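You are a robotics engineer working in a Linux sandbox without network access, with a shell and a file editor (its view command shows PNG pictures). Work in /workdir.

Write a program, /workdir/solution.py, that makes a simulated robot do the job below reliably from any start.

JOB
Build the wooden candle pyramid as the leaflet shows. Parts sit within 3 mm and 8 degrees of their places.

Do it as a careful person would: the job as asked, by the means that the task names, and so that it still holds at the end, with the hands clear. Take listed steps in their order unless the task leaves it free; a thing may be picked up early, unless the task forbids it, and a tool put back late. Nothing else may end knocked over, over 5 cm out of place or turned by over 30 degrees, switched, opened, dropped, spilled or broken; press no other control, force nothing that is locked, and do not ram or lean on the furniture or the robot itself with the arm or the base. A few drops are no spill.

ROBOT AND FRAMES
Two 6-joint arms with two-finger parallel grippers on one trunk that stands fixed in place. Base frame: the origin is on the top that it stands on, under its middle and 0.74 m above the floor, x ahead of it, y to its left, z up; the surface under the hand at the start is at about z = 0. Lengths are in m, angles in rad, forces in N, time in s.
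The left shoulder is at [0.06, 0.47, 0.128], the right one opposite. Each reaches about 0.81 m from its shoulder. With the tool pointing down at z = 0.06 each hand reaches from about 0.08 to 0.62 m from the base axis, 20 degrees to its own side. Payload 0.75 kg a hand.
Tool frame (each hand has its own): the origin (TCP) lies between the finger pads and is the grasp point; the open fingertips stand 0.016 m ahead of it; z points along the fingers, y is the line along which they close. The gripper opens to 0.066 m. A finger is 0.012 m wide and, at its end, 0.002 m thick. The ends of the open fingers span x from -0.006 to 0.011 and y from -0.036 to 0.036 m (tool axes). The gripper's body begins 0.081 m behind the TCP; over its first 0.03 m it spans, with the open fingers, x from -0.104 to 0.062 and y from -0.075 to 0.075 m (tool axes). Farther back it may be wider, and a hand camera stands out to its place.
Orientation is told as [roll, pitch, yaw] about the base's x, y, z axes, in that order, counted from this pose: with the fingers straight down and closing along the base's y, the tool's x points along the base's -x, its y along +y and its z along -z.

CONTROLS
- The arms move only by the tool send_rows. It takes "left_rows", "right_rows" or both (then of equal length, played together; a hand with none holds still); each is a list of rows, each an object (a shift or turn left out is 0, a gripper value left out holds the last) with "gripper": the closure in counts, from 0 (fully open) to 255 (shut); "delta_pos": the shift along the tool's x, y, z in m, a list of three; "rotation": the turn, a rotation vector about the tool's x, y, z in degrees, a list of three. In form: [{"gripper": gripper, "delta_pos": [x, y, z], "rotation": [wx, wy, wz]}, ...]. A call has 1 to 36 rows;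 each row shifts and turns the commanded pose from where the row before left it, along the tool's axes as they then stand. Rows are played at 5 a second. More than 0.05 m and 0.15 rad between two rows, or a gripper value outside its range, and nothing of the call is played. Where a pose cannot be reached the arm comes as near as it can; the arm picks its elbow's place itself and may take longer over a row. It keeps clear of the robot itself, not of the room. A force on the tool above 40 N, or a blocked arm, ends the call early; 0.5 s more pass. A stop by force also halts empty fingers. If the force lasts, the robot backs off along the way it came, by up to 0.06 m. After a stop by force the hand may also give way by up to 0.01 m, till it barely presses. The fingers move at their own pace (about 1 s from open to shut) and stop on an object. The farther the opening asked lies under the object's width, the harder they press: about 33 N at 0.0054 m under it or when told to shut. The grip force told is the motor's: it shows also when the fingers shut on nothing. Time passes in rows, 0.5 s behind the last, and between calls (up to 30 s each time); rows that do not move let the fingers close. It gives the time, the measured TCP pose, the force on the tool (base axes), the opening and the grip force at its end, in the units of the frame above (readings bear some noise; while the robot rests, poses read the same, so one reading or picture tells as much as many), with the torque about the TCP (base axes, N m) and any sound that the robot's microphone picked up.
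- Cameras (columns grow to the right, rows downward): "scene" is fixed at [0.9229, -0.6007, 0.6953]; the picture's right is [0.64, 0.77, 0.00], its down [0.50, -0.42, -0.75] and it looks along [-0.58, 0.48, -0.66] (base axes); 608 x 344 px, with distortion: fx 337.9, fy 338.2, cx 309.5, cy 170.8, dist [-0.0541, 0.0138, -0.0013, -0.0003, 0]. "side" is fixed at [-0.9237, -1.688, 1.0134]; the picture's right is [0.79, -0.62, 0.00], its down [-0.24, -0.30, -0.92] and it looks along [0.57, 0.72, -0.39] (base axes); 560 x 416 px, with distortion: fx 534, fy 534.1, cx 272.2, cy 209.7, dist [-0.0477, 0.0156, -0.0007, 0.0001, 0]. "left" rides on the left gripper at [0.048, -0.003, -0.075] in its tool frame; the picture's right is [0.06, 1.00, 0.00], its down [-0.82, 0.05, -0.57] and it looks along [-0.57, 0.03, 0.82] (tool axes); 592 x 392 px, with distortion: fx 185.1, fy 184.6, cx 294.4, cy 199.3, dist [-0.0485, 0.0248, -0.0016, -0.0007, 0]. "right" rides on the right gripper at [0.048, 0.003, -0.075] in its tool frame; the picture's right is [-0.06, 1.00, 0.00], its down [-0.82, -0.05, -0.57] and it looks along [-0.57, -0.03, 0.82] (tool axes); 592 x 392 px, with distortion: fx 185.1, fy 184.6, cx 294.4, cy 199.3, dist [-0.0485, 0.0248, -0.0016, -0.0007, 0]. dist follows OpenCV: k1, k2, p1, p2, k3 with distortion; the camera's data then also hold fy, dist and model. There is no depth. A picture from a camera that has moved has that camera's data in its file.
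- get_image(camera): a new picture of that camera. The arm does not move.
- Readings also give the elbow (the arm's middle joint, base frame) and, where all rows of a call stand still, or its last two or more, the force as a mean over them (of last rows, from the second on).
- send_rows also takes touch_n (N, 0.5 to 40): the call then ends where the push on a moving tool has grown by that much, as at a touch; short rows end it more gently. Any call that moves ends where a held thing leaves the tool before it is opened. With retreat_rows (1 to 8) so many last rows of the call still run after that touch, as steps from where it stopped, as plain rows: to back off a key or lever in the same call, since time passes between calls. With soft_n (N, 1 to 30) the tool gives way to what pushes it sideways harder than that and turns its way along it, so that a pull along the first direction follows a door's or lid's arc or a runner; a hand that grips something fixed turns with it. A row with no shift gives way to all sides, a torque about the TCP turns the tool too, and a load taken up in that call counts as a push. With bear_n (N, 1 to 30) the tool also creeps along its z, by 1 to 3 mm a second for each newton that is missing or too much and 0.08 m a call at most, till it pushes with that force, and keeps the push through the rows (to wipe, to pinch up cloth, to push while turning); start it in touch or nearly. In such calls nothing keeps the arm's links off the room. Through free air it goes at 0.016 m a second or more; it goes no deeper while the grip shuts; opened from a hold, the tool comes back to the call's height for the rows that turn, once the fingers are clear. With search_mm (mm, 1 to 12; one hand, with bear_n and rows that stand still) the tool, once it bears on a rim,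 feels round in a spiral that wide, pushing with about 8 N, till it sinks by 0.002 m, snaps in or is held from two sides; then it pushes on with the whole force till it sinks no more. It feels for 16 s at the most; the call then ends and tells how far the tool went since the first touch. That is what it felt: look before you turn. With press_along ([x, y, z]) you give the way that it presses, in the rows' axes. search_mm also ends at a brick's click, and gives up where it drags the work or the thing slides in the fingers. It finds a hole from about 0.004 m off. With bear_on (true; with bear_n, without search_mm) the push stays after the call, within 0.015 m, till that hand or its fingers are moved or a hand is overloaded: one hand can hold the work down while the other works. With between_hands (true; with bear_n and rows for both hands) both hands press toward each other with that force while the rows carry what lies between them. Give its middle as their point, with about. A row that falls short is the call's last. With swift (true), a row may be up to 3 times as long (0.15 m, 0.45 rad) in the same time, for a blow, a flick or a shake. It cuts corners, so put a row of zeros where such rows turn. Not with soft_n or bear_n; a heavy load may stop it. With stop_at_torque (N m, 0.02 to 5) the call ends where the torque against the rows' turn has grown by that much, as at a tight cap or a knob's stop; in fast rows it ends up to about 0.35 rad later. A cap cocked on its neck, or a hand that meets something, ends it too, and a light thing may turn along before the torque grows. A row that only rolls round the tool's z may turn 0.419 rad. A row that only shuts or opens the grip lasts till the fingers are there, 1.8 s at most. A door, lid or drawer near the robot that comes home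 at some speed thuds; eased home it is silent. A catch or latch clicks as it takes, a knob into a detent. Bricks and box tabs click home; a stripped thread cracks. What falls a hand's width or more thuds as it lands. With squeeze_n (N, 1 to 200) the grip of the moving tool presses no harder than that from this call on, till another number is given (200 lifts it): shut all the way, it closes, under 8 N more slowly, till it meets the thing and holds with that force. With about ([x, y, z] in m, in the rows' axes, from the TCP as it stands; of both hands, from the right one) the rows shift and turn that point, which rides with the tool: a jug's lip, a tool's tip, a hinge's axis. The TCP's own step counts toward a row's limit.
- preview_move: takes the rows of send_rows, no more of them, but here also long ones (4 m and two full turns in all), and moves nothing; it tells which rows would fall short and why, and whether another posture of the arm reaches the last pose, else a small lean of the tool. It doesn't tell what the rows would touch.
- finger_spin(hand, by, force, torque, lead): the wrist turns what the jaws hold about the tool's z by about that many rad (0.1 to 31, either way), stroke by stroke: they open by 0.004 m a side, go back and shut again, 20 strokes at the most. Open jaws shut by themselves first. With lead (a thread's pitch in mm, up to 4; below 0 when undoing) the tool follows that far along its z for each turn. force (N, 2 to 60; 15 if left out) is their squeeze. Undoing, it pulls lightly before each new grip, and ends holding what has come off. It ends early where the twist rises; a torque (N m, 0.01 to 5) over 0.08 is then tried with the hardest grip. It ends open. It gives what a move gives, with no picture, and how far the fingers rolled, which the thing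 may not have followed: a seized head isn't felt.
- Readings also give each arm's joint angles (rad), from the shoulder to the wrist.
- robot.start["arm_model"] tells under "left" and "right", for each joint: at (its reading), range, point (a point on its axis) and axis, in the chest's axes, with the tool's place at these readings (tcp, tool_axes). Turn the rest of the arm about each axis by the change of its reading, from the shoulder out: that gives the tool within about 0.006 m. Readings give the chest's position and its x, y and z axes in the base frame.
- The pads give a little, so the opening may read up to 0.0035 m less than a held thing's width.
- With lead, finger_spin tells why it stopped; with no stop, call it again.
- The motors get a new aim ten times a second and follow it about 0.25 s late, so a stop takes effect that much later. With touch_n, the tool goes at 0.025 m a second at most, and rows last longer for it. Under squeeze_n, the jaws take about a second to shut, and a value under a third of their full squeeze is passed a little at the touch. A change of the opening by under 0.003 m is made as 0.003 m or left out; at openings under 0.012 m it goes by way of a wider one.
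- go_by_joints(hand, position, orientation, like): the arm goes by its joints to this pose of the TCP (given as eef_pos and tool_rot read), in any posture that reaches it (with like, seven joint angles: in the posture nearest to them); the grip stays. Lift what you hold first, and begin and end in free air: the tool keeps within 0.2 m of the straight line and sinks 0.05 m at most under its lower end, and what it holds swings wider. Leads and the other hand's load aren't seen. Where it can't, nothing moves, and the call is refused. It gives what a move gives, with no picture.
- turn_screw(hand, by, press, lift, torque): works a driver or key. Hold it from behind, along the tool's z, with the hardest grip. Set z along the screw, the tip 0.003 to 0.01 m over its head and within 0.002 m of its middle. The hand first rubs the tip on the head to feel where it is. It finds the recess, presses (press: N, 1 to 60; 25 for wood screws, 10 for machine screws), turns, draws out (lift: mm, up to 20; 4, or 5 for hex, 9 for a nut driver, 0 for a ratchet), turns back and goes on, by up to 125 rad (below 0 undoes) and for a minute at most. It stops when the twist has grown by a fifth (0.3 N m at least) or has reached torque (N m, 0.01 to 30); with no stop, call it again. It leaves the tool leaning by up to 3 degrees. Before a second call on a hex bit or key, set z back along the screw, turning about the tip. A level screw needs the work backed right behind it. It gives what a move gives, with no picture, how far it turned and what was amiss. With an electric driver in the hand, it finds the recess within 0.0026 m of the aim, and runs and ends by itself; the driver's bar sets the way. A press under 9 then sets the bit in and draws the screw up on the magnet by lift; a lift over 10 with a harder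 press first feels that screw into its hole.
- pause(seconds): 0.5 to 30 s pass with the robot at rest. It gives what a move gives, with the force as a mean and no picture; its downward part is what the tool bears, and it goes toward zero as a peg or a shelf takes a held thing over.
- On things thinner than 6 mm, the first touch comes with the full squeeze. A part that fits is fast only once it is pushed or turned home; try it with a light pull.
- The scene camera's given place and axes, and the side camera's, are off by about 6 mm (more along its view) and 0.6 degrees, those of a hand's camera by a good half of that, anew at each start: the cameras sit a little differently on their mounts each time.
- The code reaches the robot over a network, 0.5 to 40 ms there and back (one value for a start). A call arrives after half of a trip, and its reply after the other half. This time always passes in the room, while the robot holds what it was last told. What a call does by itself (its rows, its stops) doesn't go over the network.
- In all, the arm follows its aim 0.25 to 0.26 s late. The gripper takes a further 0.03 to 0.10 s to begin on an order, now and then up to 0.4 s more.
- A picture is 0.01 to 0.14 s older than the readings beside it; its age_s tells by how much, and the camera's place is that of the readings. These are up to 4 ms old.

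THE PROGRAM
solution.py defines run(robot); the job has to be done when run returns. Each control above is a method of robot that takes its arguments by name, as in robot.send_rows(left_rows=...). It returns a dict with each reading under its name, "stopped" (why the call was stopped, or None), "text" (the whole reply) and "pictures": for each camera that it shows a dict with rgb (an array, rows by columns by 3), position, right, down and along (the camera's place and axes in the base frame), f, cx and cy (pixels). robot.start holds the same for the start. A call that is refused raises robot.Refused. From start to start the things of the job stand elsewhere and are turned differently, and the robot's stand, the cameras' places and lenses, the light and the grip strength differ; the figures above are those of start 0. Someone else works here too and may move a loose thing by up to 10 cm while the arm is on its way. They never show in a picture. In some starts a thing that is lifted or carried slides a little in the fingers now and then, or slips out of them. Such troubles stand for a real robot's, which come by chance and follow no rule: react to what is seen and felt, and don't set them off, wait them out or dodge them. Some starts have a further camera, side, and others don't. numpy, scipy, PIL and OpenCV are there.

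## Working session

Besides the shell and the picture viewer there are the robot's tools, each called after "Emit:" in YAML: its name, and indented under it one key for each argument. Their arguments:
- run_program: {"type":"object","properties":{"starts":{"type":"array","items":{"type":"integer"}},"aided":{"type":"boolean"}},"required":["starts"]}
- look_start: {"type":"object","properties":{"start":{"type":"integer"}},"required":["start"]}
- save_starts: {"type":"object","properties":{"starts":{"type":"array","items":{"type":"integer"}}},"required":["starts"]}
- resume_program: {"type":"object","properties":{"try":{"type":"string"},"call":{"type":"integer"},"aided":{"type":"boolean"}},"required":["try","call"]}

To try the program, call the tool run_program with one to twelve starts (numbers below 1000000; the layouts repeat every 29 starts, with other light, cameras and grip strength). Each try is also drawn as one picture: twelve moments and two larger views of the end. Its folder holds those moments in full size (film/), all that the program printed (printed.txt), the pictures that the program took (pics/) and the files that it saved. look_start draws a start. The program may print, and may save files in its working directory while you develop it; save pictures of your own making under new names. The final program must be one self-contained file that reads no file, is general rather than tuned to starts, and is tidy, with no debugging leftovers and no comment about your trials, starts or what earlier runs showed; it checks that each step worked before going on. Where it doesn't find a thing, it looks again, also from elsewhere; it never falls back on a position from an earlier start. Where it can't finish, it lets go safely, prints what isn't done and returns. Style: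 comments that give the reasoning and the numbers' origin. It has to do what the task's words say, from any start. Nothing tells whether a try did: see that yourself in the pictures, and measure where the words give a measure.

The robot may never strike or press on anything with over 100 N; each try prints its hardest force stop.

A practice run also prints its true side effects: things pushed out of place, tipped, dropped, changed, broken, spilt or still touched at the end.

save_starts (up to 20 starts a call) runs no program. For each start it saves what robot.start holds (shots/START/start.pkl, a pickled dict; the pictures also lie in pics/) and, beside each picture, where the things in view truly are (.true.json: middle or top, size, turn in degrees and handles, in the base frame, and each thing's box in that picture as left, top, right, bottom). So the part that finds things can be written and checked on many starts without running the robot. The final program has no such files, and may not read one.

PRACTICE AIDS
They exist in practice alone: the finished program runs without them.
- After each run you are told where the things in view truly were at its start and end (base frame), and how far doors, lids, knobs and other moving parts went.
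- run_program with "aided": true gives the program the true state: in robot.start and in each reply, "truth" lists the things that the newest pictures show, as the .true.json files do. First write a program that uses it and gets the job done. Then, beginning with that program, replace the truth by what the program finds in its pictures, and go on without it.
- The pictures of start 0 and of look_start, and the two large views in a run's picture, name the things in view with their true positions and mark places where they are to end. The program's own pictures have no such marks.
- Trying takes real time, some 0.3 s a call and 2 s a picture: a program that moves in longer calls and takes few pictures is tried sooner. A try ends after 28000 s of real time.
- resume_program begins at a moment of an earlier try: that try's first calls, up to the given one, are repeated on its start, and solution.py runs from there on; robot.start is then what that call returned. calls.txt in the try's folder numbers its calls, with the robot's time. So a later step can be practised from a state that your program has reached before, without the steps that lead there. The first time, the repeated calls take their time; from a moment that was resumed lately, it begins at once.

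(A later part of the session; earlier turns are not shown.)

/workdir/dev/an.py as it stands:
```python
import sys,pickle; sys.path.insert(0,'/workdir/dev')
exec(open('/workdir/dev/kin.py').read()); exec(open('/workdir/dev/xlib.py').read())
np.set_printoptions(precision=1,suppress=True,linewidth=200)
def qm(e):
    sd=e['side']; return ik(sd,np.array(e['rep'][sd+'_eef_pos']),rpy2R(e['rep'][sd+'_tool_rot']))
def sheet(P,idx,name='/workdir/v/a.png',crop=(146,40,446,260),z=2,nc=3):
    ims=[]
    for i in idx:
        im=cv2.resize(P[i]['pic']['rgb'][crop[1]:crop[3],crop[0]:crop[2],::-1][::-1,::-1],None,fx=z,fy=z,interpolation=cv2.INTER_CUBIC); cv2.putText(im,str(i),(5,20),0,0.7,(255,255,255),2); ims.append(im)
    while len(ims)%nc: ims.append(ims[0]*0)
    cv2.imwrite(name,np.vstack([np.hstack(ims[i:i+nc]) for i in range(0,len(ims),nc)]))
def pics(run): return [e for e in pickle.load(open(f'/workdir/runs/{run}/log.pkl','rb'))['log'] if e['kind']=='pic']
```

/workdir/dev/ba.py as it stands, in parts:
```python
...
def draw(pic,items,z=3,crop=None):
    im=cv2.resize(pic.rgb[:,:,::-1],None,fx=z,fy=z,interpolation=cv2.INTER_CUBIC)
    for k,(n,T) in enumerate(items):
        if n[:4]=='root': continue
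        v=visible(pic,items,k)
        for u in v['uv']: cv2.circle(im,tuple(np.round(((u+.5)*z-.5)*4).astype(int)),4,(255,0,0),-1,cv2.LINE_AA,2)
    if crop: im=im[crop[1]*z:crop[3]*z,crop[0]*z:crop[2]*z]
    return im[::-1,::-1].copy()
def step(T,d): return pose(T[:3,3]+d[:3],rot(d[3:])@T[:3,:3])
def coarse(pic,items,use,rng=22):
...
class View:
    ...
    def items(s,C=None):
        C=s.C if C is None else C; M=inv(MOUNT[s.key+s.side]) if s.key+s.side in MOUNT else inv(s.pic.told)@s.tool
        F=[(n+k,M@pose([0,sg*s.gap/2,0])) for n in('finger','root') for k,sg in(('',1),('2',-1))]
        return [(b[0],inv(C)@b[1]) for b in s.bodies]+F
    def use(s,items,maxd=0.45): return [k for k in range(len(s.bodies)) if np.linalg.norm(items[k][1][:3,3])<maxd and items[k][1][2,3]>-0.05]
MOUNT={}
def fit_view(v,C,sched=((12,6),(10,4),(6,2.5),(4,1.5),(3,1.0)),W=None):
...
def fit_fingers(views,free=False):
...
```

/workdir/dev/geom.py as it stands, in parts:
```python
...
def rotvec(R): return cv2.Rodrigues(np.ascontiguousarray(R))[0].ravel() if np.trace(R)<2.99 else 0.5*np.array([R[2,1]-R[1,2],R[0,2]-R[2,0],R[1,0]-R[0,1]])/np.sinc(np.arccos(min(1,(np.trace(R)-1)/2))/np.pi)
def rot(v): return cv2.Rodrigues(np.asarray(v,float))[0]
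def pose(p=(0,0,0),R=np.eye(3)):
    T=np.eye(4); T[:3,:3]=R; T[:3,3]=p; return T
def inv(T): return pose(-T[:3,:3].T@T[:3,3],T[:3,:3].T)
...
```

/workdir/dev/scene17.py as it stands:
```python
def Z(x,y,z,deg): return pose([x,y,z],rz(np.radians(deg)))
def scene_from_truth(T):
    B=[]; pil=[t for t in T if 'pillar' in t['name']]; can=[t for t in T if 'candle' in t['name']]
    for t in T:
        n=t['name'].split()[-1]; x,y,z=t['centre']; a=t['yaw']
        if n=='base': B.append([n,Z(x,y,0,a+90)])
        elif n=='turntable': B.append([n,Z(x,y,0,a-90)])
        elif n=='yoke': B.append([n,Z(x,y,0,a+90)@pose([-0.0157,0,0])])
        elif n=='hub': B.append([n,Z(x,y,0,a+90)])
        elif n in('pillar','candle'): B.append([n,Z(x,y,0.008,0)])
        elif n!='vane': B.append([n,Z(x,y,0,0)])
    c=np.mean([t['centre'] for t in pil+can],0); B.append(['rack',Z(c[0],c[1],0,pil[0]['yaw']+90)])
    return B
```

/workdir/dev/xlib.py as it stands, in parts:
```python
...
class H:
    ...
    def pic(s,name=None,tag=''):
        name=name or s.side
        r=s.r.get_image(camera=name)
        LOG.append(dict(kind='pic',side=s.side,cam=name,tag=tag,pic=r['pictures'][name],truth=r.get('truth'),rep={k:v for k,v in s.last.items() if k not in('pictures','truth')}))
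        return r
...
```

View /workdir/v/a.png

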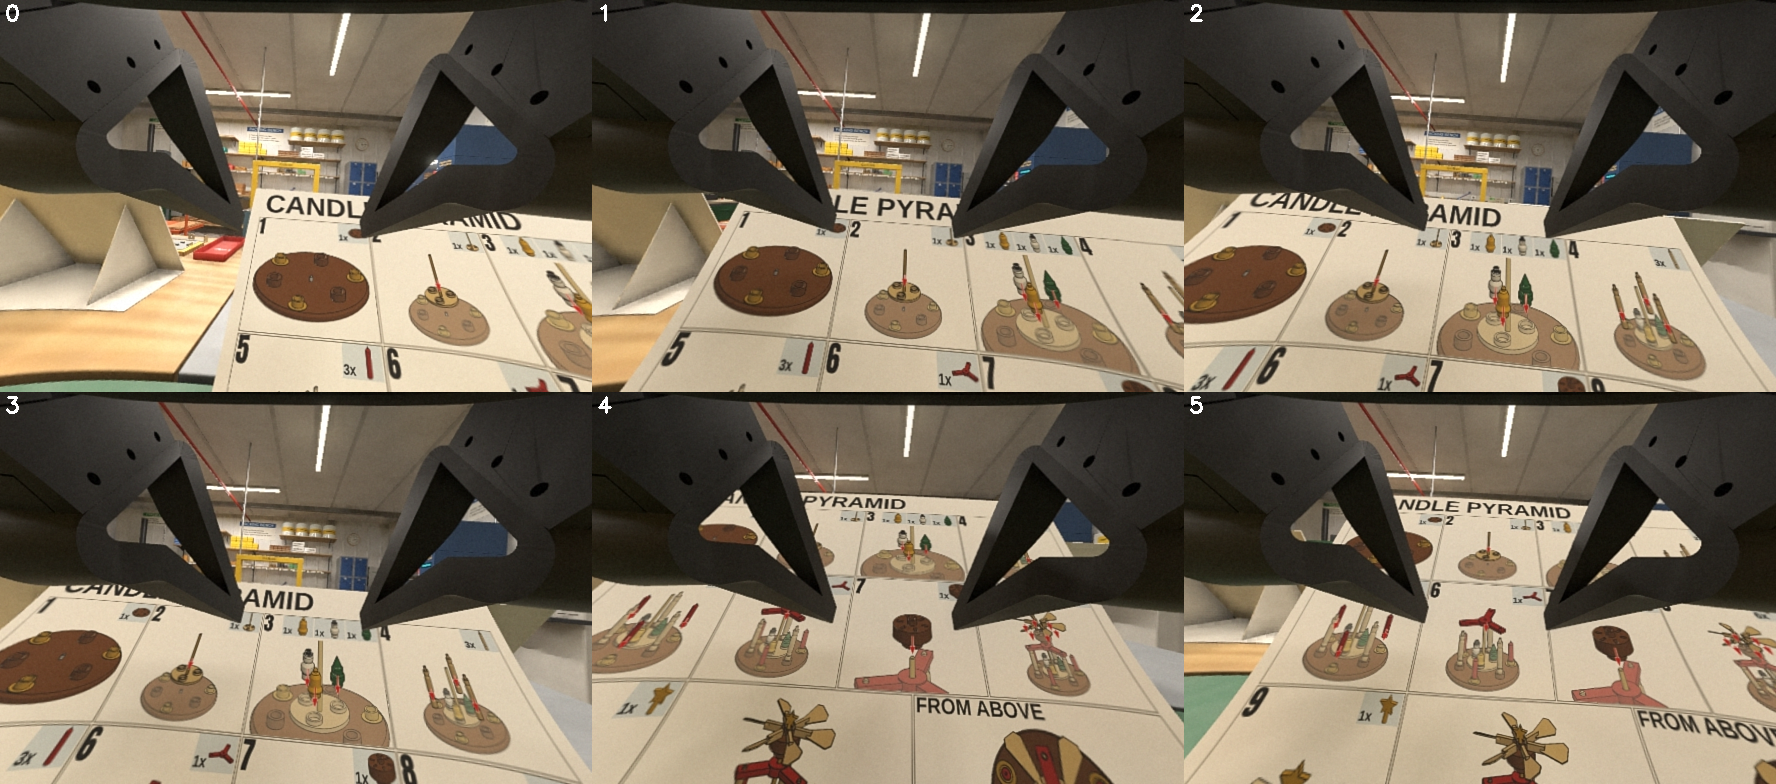

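View /workdir/v/b.png

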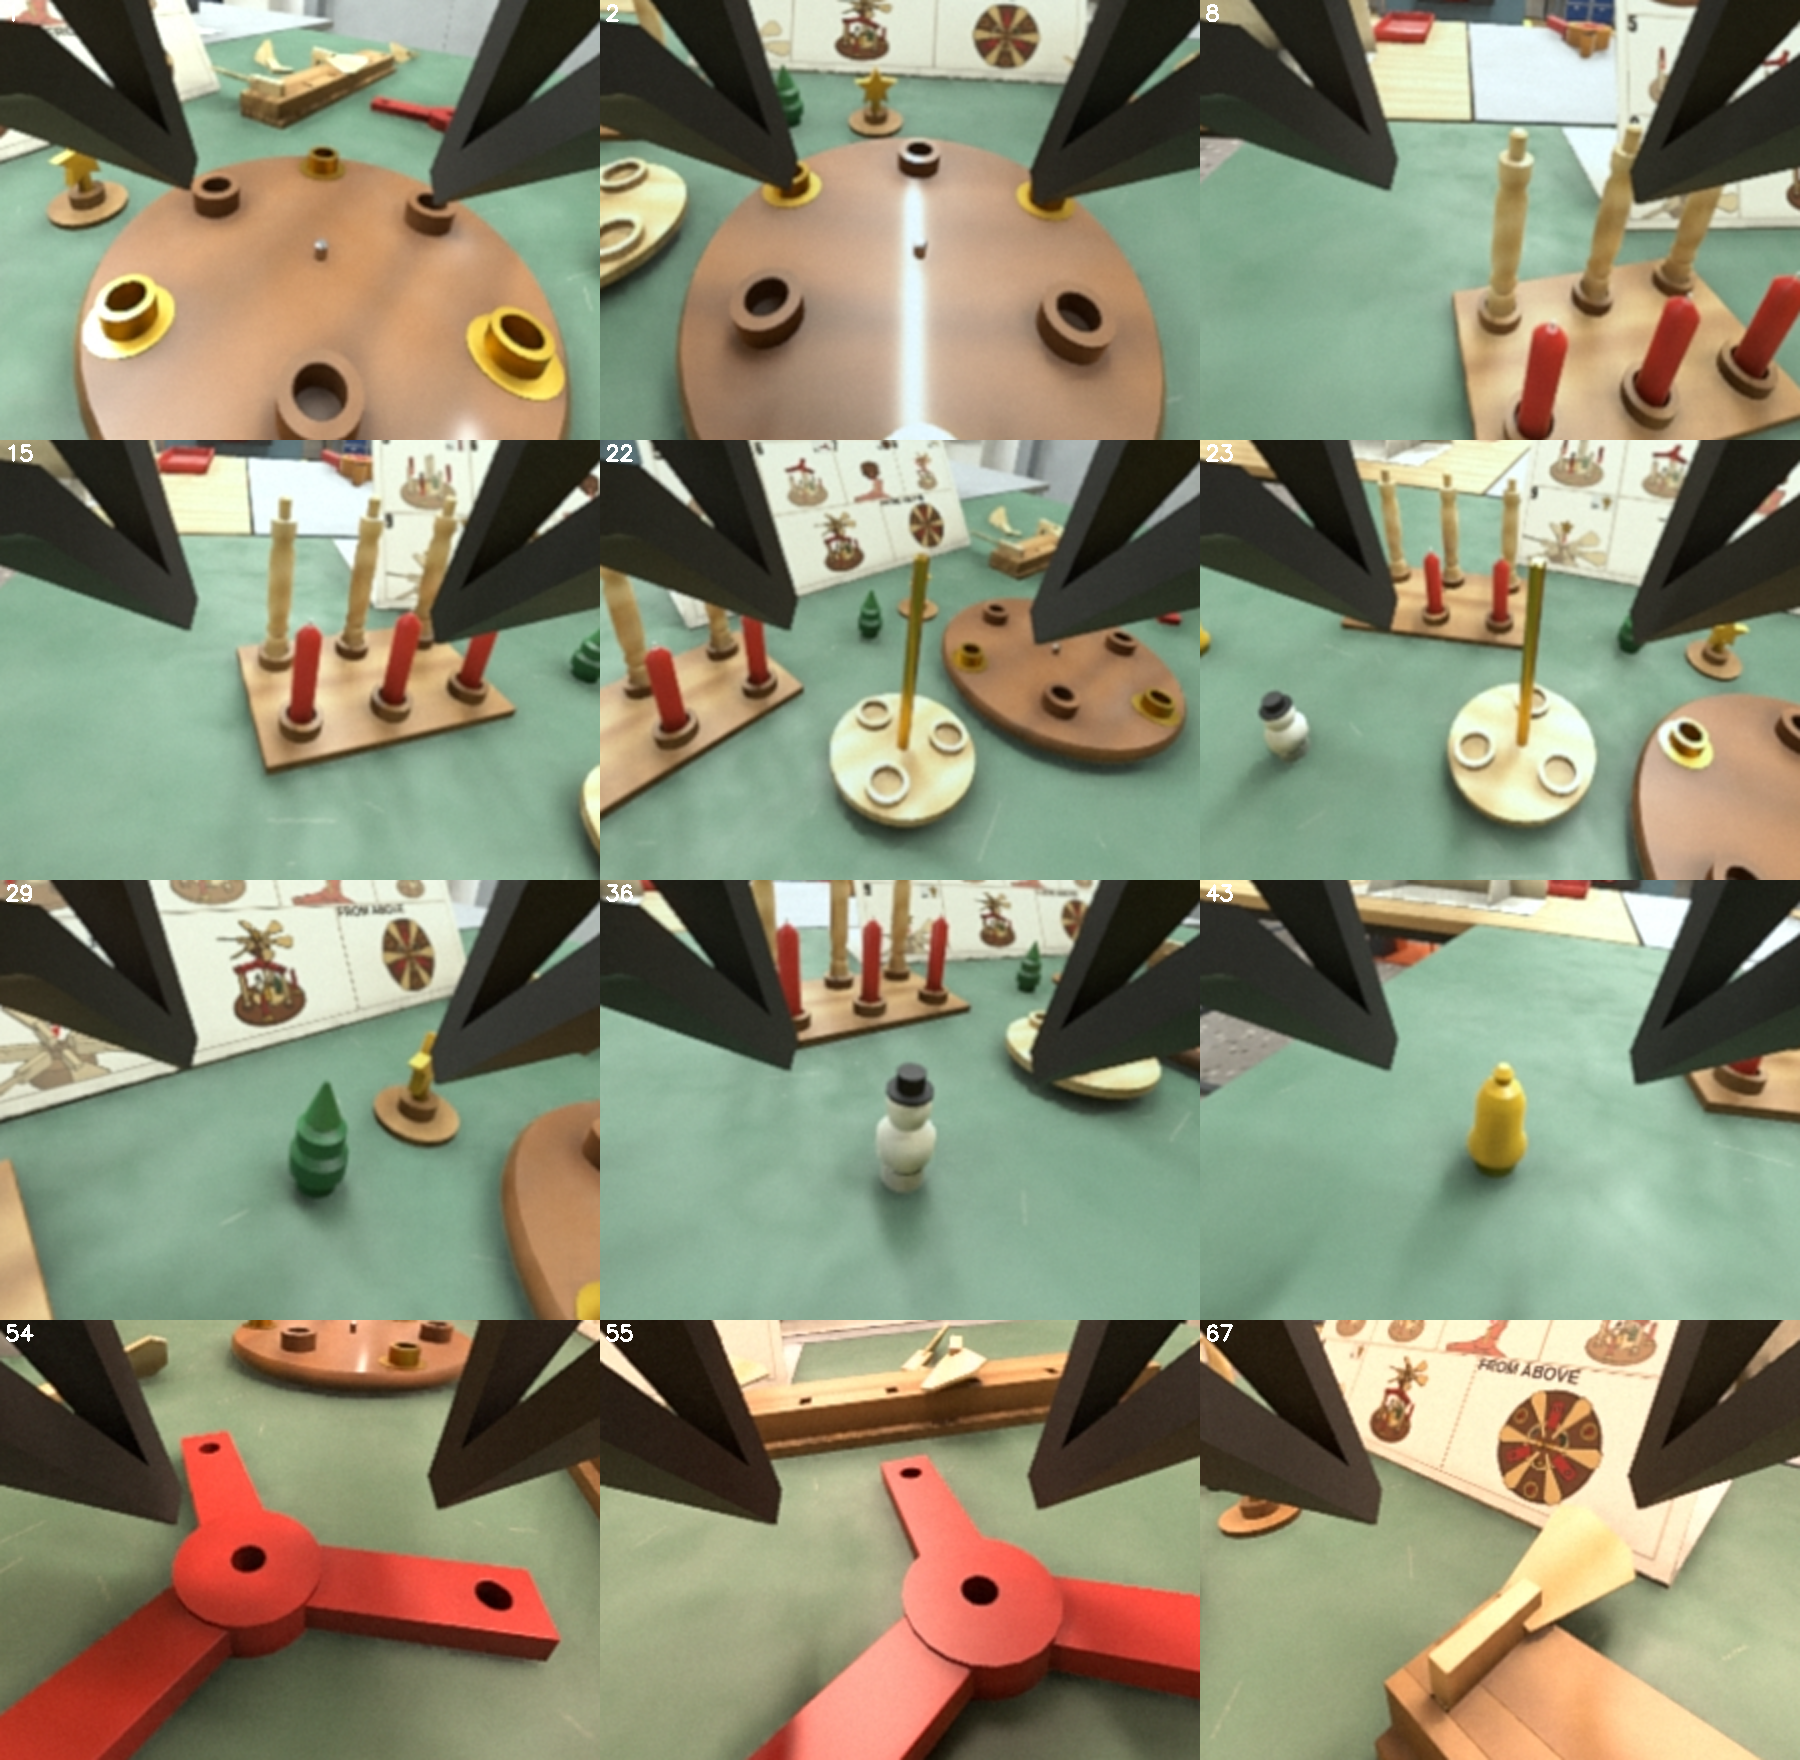

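```bash
cd /workdir; cat > dev/m1.py <<'E'
exec(open('/workdir/dev/ba.py').read()); exec(open('/workdir/dev/scene17.py').read())
sys.path.insert(0,'/workdir'); import lay
P=pics('007_start17')
T=[t for t in P[0]['truth']] 
allT={}
for e in P[:50]:
    for t in e['truth'] or []: allT[(t['name'],tuple(np.round(t['centre'],2)))]=t
for k,t in sorted(allT.items()): print(t['name'],t['centre'],t['yaw'],t['tilt'],t.get('size'))
E
python3 dev/m1.py
```

```text
little bell [0.306, 0.505, 0.024] -53.0 0 [0.024, 0.024, 0.048]
little fir tree [0.43, 0.151, 0.026] 67.0 0 [0.024, 0.024, 0.052]
little snowman [0.261, 0.361, 0.026] 93.0 0 [0.023, 0.023, 0.052]
pyramid base [0.29, 0.047, 0.016] -90.0 0 [0.206, 0.206, 0.031]
pyramid turntable [0.303, 0.219, 0.075] 91.0 0 [0.092, 0.092, 0.15]
red candle [0.397, 0.386, 0.043] -81.0 0 [0.014, 0.014, 0.07]
red candle [0.406, 0.327, 0.043] -81.0 0 [0.014, 0.014, 0.07]
red candle [0.415, 0.268, 0.043] -81.0 0 [0.014, 0.014, 0.07]
three-armed yoke [0.303, -0.205, 0.007] -85.0 0 [0.151, 0.131, 0.014]
vane hub [0.263, -0.345, 0.024] -179.0 0 [0.062, 0.062, 0.048]
wooden pillar [0.465, 0.336, 0.069] -81.0 0 [0.016, 0.016, 0.122]
wooden pillar [0.456, 0.395, 0.069] -81.0 0 [0.016, 0.016, 0.122]
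wooden pillar [0.474, 0.277, 0.069] -81.0 0 [0.016, 0.016, 0.122]
wooden vane [0.068, -0.215, 0.011] -146.0 85 [0.09, 0.036, 0.036]
wooden vane [0.468, -0.105, 0.026] -1.0 0 [0.09, 0.036, 0.036]
wooden vane [0.559, -0.265, 0.011] -36.0 85 [0.09, 0.036, 0.036]
```

```bash
cd /workdir; cat > dev/m1.py <<'E'
exec(open('/workdir/dev/ba.py').read()); exec(open('/workdir/dev/scene17.py').read())
P=pics('007_start17'); P8=pics('008_start17')
allT={}
for e in P[:50]:
    for t in e['truth'] or []: allT[(t['name'],tuple(np.round(t['centre'],2)))]=t
B=scene_from_truth(list(allT.values()))
for b in B:
    if b[0]=='hub': b[1]=b[1]@Z(0,0,0,-90)
Bn=[b for b in B if b[0]!='hub']
views=[View(e,Bn,'a') for e in P[:59]]
t=time.time()
for i,v in enumerate(views):
    it=v.items(); U=v.use(it,0.35)
    a=coarse(v.pic,it,U); C=v.C@pose(R=rot(a).T)
    v.C,v.good=fit_view(v,C)
    print(i,v.e['tag'],round(v.good,2),(v.C[:3,3]-v.C0[:3,3])*1e3,np.degrees(rotvec(v.C[:3,:3]@v.C0[:3,:3].T)))
print(time.time()-t)
pickle.dump([v.C for v in views],open('dev/C17.pkl','wb'))
ims=[draw(views[i].pic,views[i].items(),2,(146,40,446,260)) for i in (1,2,8,15,22,23,29,36,43,54,55,50)]
cv2.imwrite('v/a.png',np.vstack([np.hstack(ims[i:i+3]) for i in range(0,12,3)]))
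E
python3 dev/m1.py
```

```text
0 pyramid base 0.38 [4.7 8.6 3.7] [-0.6  1.9  1.5]
1 pyramid base 0.25 [0.9 1.7 0.3] [1.2 1.2 3.1]
2 pyramid base 0.34 [4.4 7.6 2.8] [-0.5  2.7  2.6]
3 pyramid base 0.28 [ 1.3  6.7 -1.1] [-1.6  1.   1.9]
4 pyramid base 0.44 [1.7 4.4 3.5] [0.1 2.1 1.7]
5 pyramid base 0.37 [6.  5.8 0. ] [-1.2  2.3  1.5]
6 pyramid base 0.32 [9.9 0.6 3. ] [1.7 2.6 1. ]
7 wooden pillar 0.43 [2.8 3.9 3.5] [-0.9  1.5  1.6]
8 wooden pillar 0.49 [-0.8  4.   1. ] [-1.6  1.2  2.1]
9 wooden pillar 0.41 [-0.1  4.6  3.1] [-1.4  1.8  2.2]
10 wooden pillar 0.47 [ 3.2 -0.1  5.8] [-0.2  0.6  1.6]
11 wooden pillar 0.39 [0.1 3.1 2.6] [-1.6  1.4  1.5]
12 wooden pillar 0.51 [0.9 0.9 2.7] [-1.2  0.1  1.4]
13 wooden pillar 0.41 [2.1 3.1 2.5] [-0.4  0.8  1. ]
14 red candle 0.41 [0.9 2.3 2.9] [-0.2  0.9  1.5]
15 red candle 0.49 [-3.1  3.9 -3.5] [-1.4  0.1  1.8]
16 red candle 0.49 [-0.9  3.5  0.9] [-0.9  1.7  2.5]
17 red candle 0.48 [0.6 3.7 3.5] [-1.3  0.3  2. ]
18 red candle 0.43 [1.3 3.5 3.6] [-1.7  1.9  1.8]
19 red candle 0.47 [2.1 0.5 0.7] [-1.1  0.6  1.6]
20 red candle 0.38 [2.7 2.1 3.7] [-0.   1.1  1.4]
21 pyramid turntable 0.53 [0.8 7.8 0.6] [-0.8  1.2  1.2]
22 pyramid turntable 0.45 [-0.7  8.6 -4. ] [-1.   1.2  1.1]
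23 pyramid turntable 0.49 [-5.4  6.8 -6. ] [0.2 0.5 1.9]
24 pyramid turntable 0.45 [ 2.9  4.9 -1.3] [-1.5  1.2  1.5]
25 pyramid turntable 0.51 [-0.1  6.   3.2] [-0.7  2.1  1.5]
26 pyramid turntable 0.43 [-1.1  2.2  0.4] [-0.6  0.7  1.7]
27 pyramid turntable 0.54 [3.  7.2 1.7] [-0.6  1.3  1. ]
28 little fir tree 0.31 [2.2 9.3 0.2] [-1.1  0.9  1.7]
29 little fir tree 0.25 [ 1.8  7.3 -4.6] [-1.3  2.7  3.4]
30 little fir tree 0.35 [-6.3  7.3 -1.3] [-0.7 -0.8  1.7]
31 little fir tree 0.33 [2.3 6.  0.7] [-1.6  0.5  1.1]
32 little fir tree 0.37 [2.  4.9 1.6] [-0.5  1.7  2.1]
33 little fir tree 0.39 [ 4.5  6.3 -2.9] [-1.3  1.9  2. ]
34 little fir tree 0.31 [7.1 8.  2.9] [0.1 1.6 1.7]
35 little snowman 0.5 [0.1 3.6 2. ] [-0.8  1.2  2.3]
36 little snowman 0.46 [-0.   4.4  2. ] [-1.5  1.9  2.1]
37 little snowman 0.39 [-2.   5.4 -1.5] [0.4 1.3 2.2]
38 little snowman 0.4 [1.8 1.4 1.1] [-1.1  0.3  2.2]
39 little snowman 0.43 [3.4 3.2 6.9] [-1.8  3.2  2.5]
40 little snowman 0.46 [-4.1  0.2 -1.4] [-0.4 -0.7  2.5]
41 little snowman 0.46 [1.  3.1 2.5] [-0.5  1.1  2.2]
42 little bell 0.64 [2.9 3.4 3.2] [-1.8  1.9  2.4]
43 little bell 0.59 [-2.1  0.   4.5] [-1.6  1.4  2.8]
44 little bell 0.54 [-3.8  2.4  1. ] [-0.9  1.4  1.4]
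45 little bell 0.56 [0.4 2.5 3.3] [-1.2 -0.5  2.4]
46 little bell 0.61 [-3.5  0.9  1.4] [-2.   0.1  0.4]
47 little bell 0.43 [ 0.7 -1.5  8.2] [ 0.2 -0.6  2.1]
48 little bell 0.47 [ 1.6 -2.3  4.9] [0.5 1.2 2.2]
49 pyramid base 0.47 [-9.9  8.9 -7.4] [ 1.1 -2.8 -0.2]
50 pyramid base 0.47 [-9.9  9.4 -3.5] [ 1.5 -2.3  1.5]
51 pyramid base 0.36 [-9.1  6.5 -6. ] [ 0.2 -2.9  0.4]
52 pyramid base 0.36 [-5.   8.6 -3.4] [ 1.8 -1.5  2.1]
53 three-armed yoke 0.35 [-6.3  4.1 -3.1] [ 2.  -3.9  1.8]
54 three-armed yoke 0.44 [-3.3  6.1  1.8] [-2.5 -2.1  1.4]
55 three-armed yoke 0.23 [-2.5  3.  -0.5] [ 5.9 -2.   2.6]
56 three-armed yoke 0.39 [-9.3  4.   4.4] [ 0.9 -4.9  1.1]
57 three-armed yoke 0.57 [-4.8  4.5  1. ] [ 1.6 -2.9  1.8]
58 three-armed yoke 0.39 [-9.2  0.2 -4.7] [ 3.2 -4.7  1.3]
25.057074308395386
```

View /workdir/v/a.png

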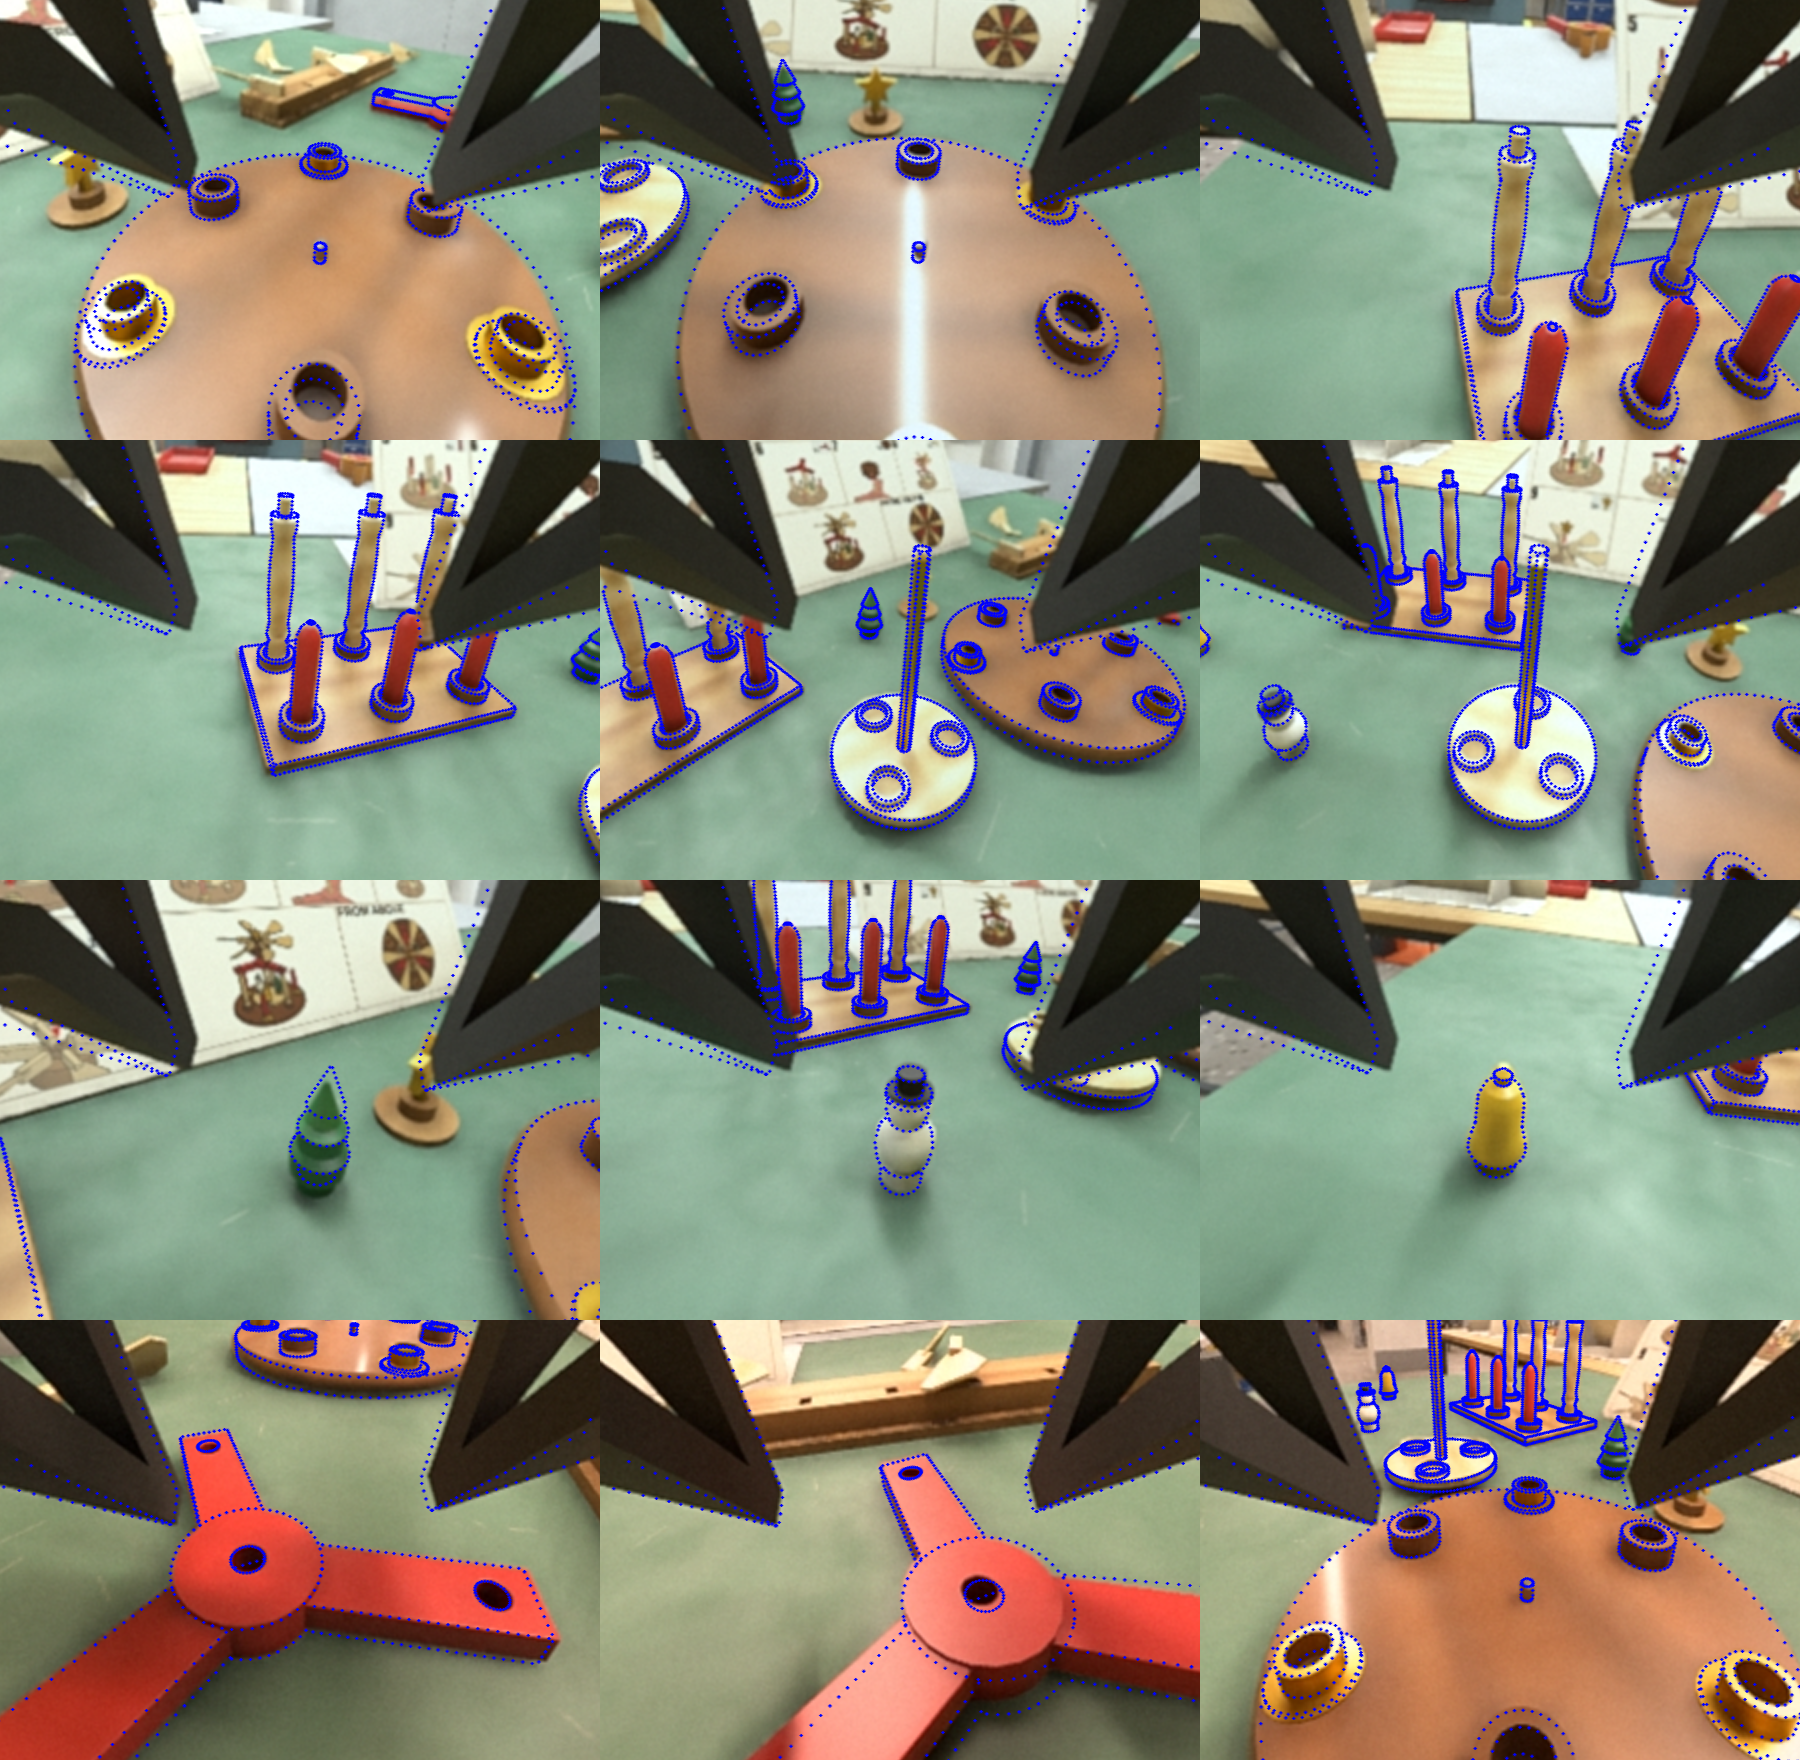

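```bash
cd /workdir; cat > dev/m2.py <<'E'
exec(open('/workdir/dev/ba.py').read()); exec(open('/workdir/dev/scene17.py').read())
P=pics('007_start17'); P8=pics('008_start17')
allT={}
for e in P[:50]:
    for t in e['truth'] or []: allT[(t['name'],tuple(np.round(t['centre'],2)))]=t
B=scene_from_truth(list(allT.values()))
Bn=[b for b in B if b[0]!='hub']
views=[View(e,Bn,'a') for e in P[:59]]
for v,C in zip(views,pickle.load(open('dev/C17.pkl','rb'))): v.C=C; v.ps=(0.008,0.06)
# left mount: coarse over shifts
v=views[42]; M0=inv(v.tool)@v.pic.told
best=None
for dy in (-4,-2,0,2,4):
  for dx in (-3,0,3):
    MOUNT['aleft']=step(M0,np.array([dx,dy,0,0,0,0])*1e-3)
    r=fit_fingers([views[i] for i in (42,43,44)])
    print(dx,dy,r)
E
python3 dev/m2.py
```

```text
-3 -4 (array([-1.2, -3.9,  0.4,  0.1, -0.2,  0.1]), np.float64(0.13462874316137755))
0 -4 (array([ 0.3, -0.5, -1.1, -0. , -0.2,  0.1]), np.float64(0.11689503837709299))
3 -4 (array([ 2.7, -1.6, -0.6, -0. ,  0.1,  0.1]), np.float64(0.5300506444757218))
-3 -2 (array([-2. ,  1.2,  1.3, -0.4, -0.2,  0.1]), np.float64(0.20451788698472412))
0 -2 (array([-1.3,  0.9,  5.4, -0.4, -0.2, -0.1]), np.float64(0.1279183499962056))
3 -2 (array([ 2.1, -1.1,  0.8, -0. ,  0.1,  0. ]), np.float64(0.643539694708497))
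-3 0 (array([-2.2,  1.2,  0.4, -0.4, -0.2,  0.1]), np.float64(0.18534454970041941))
0 0 (array([-1.3,  0.7,  5.7, -0.4, -0.2, -0.2]), np.float64(0.1436976181199217))
3 0 (array([-1.4, -0.3,  7.1, -0.3,  0. , -1.2]), np.float64(0.37226231006902566))
-3 2 (array([-2.1,  1.1,  0.4, -0.4, -0.2,  0.1]), np.float64(0.18815400116814754))
0 2 (array([ 2.3,  3.5, -3.4, -0.4, -0.1, -0.1]), np.float64(0.18107223741734815))
3 2 (array([ 2.4,  3.5, -3.7, -0.4, -0.1, -0.1]), np.float64(0.18397283208959925))
-3 4 (array([-2.1,  1.1,  0.7, -0.4, -0.2,  0. ]), np.float64(0.19486487098249175))
0 4 (array([ 2.4,  3.5, -3.7, -0.4, -0.1, -0.1]), np.float64(0.18366516768451546))
3 4 (array([ 2.4,  3.5, -3.7, -0.4, -0.1, -0.1]), np.float64(0.1859876828806268))
```

```bash
cd /workdir; cat > /tmp/a.py <<'E'
exec(open('/workdir/dev/ba.py').read()); exec(open('/workdir/dev/scene17.py').read())
P=pics('007_start17')
ims=[]
for i in (1,8,43,54):
    v=View(P[i],[],'a'); print(v.gap,(inv(v.tool)@v.pic.told)[:3].round(4).tolist())
    ims.append(draw(v.pic,v.items(),3,(146,140,446,300)))
cv2.imwrite('v/a.png',np.vstack([np.hstack(ims[i:i+2]) for i in (0,2)]))
E
python3 /tmp/a.py
```

```text
0.066 [[0.059, -0.8153, -0.576, 0.0468], [0.9983, 0.0484, 0.0338, -0.0035], [0.0003, -0.577, 0.8167, -0.0745]]
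0.066 [[0.06, -0.8158, -0.5752, 0.0473], [0.9982, 0.0494, 0.0341, -0.0043], [0.0006, -0.5762, 0.8173, -0.075]]
0.066 [[0.06, -0.8161, -0.5748, 0.0479], [0.9982, 0.0505, 0.0325, -0.0043], [0.0024, -0.5757, 0.8176, -0.0753]]
0.066 [[-0.0591, -0.8177, -0.5726, 0.0477], [0.9983, -0.0473, -0.0355, 0.0025], [0.0019, -0.5737, 0.8191, -0.0734]]
```

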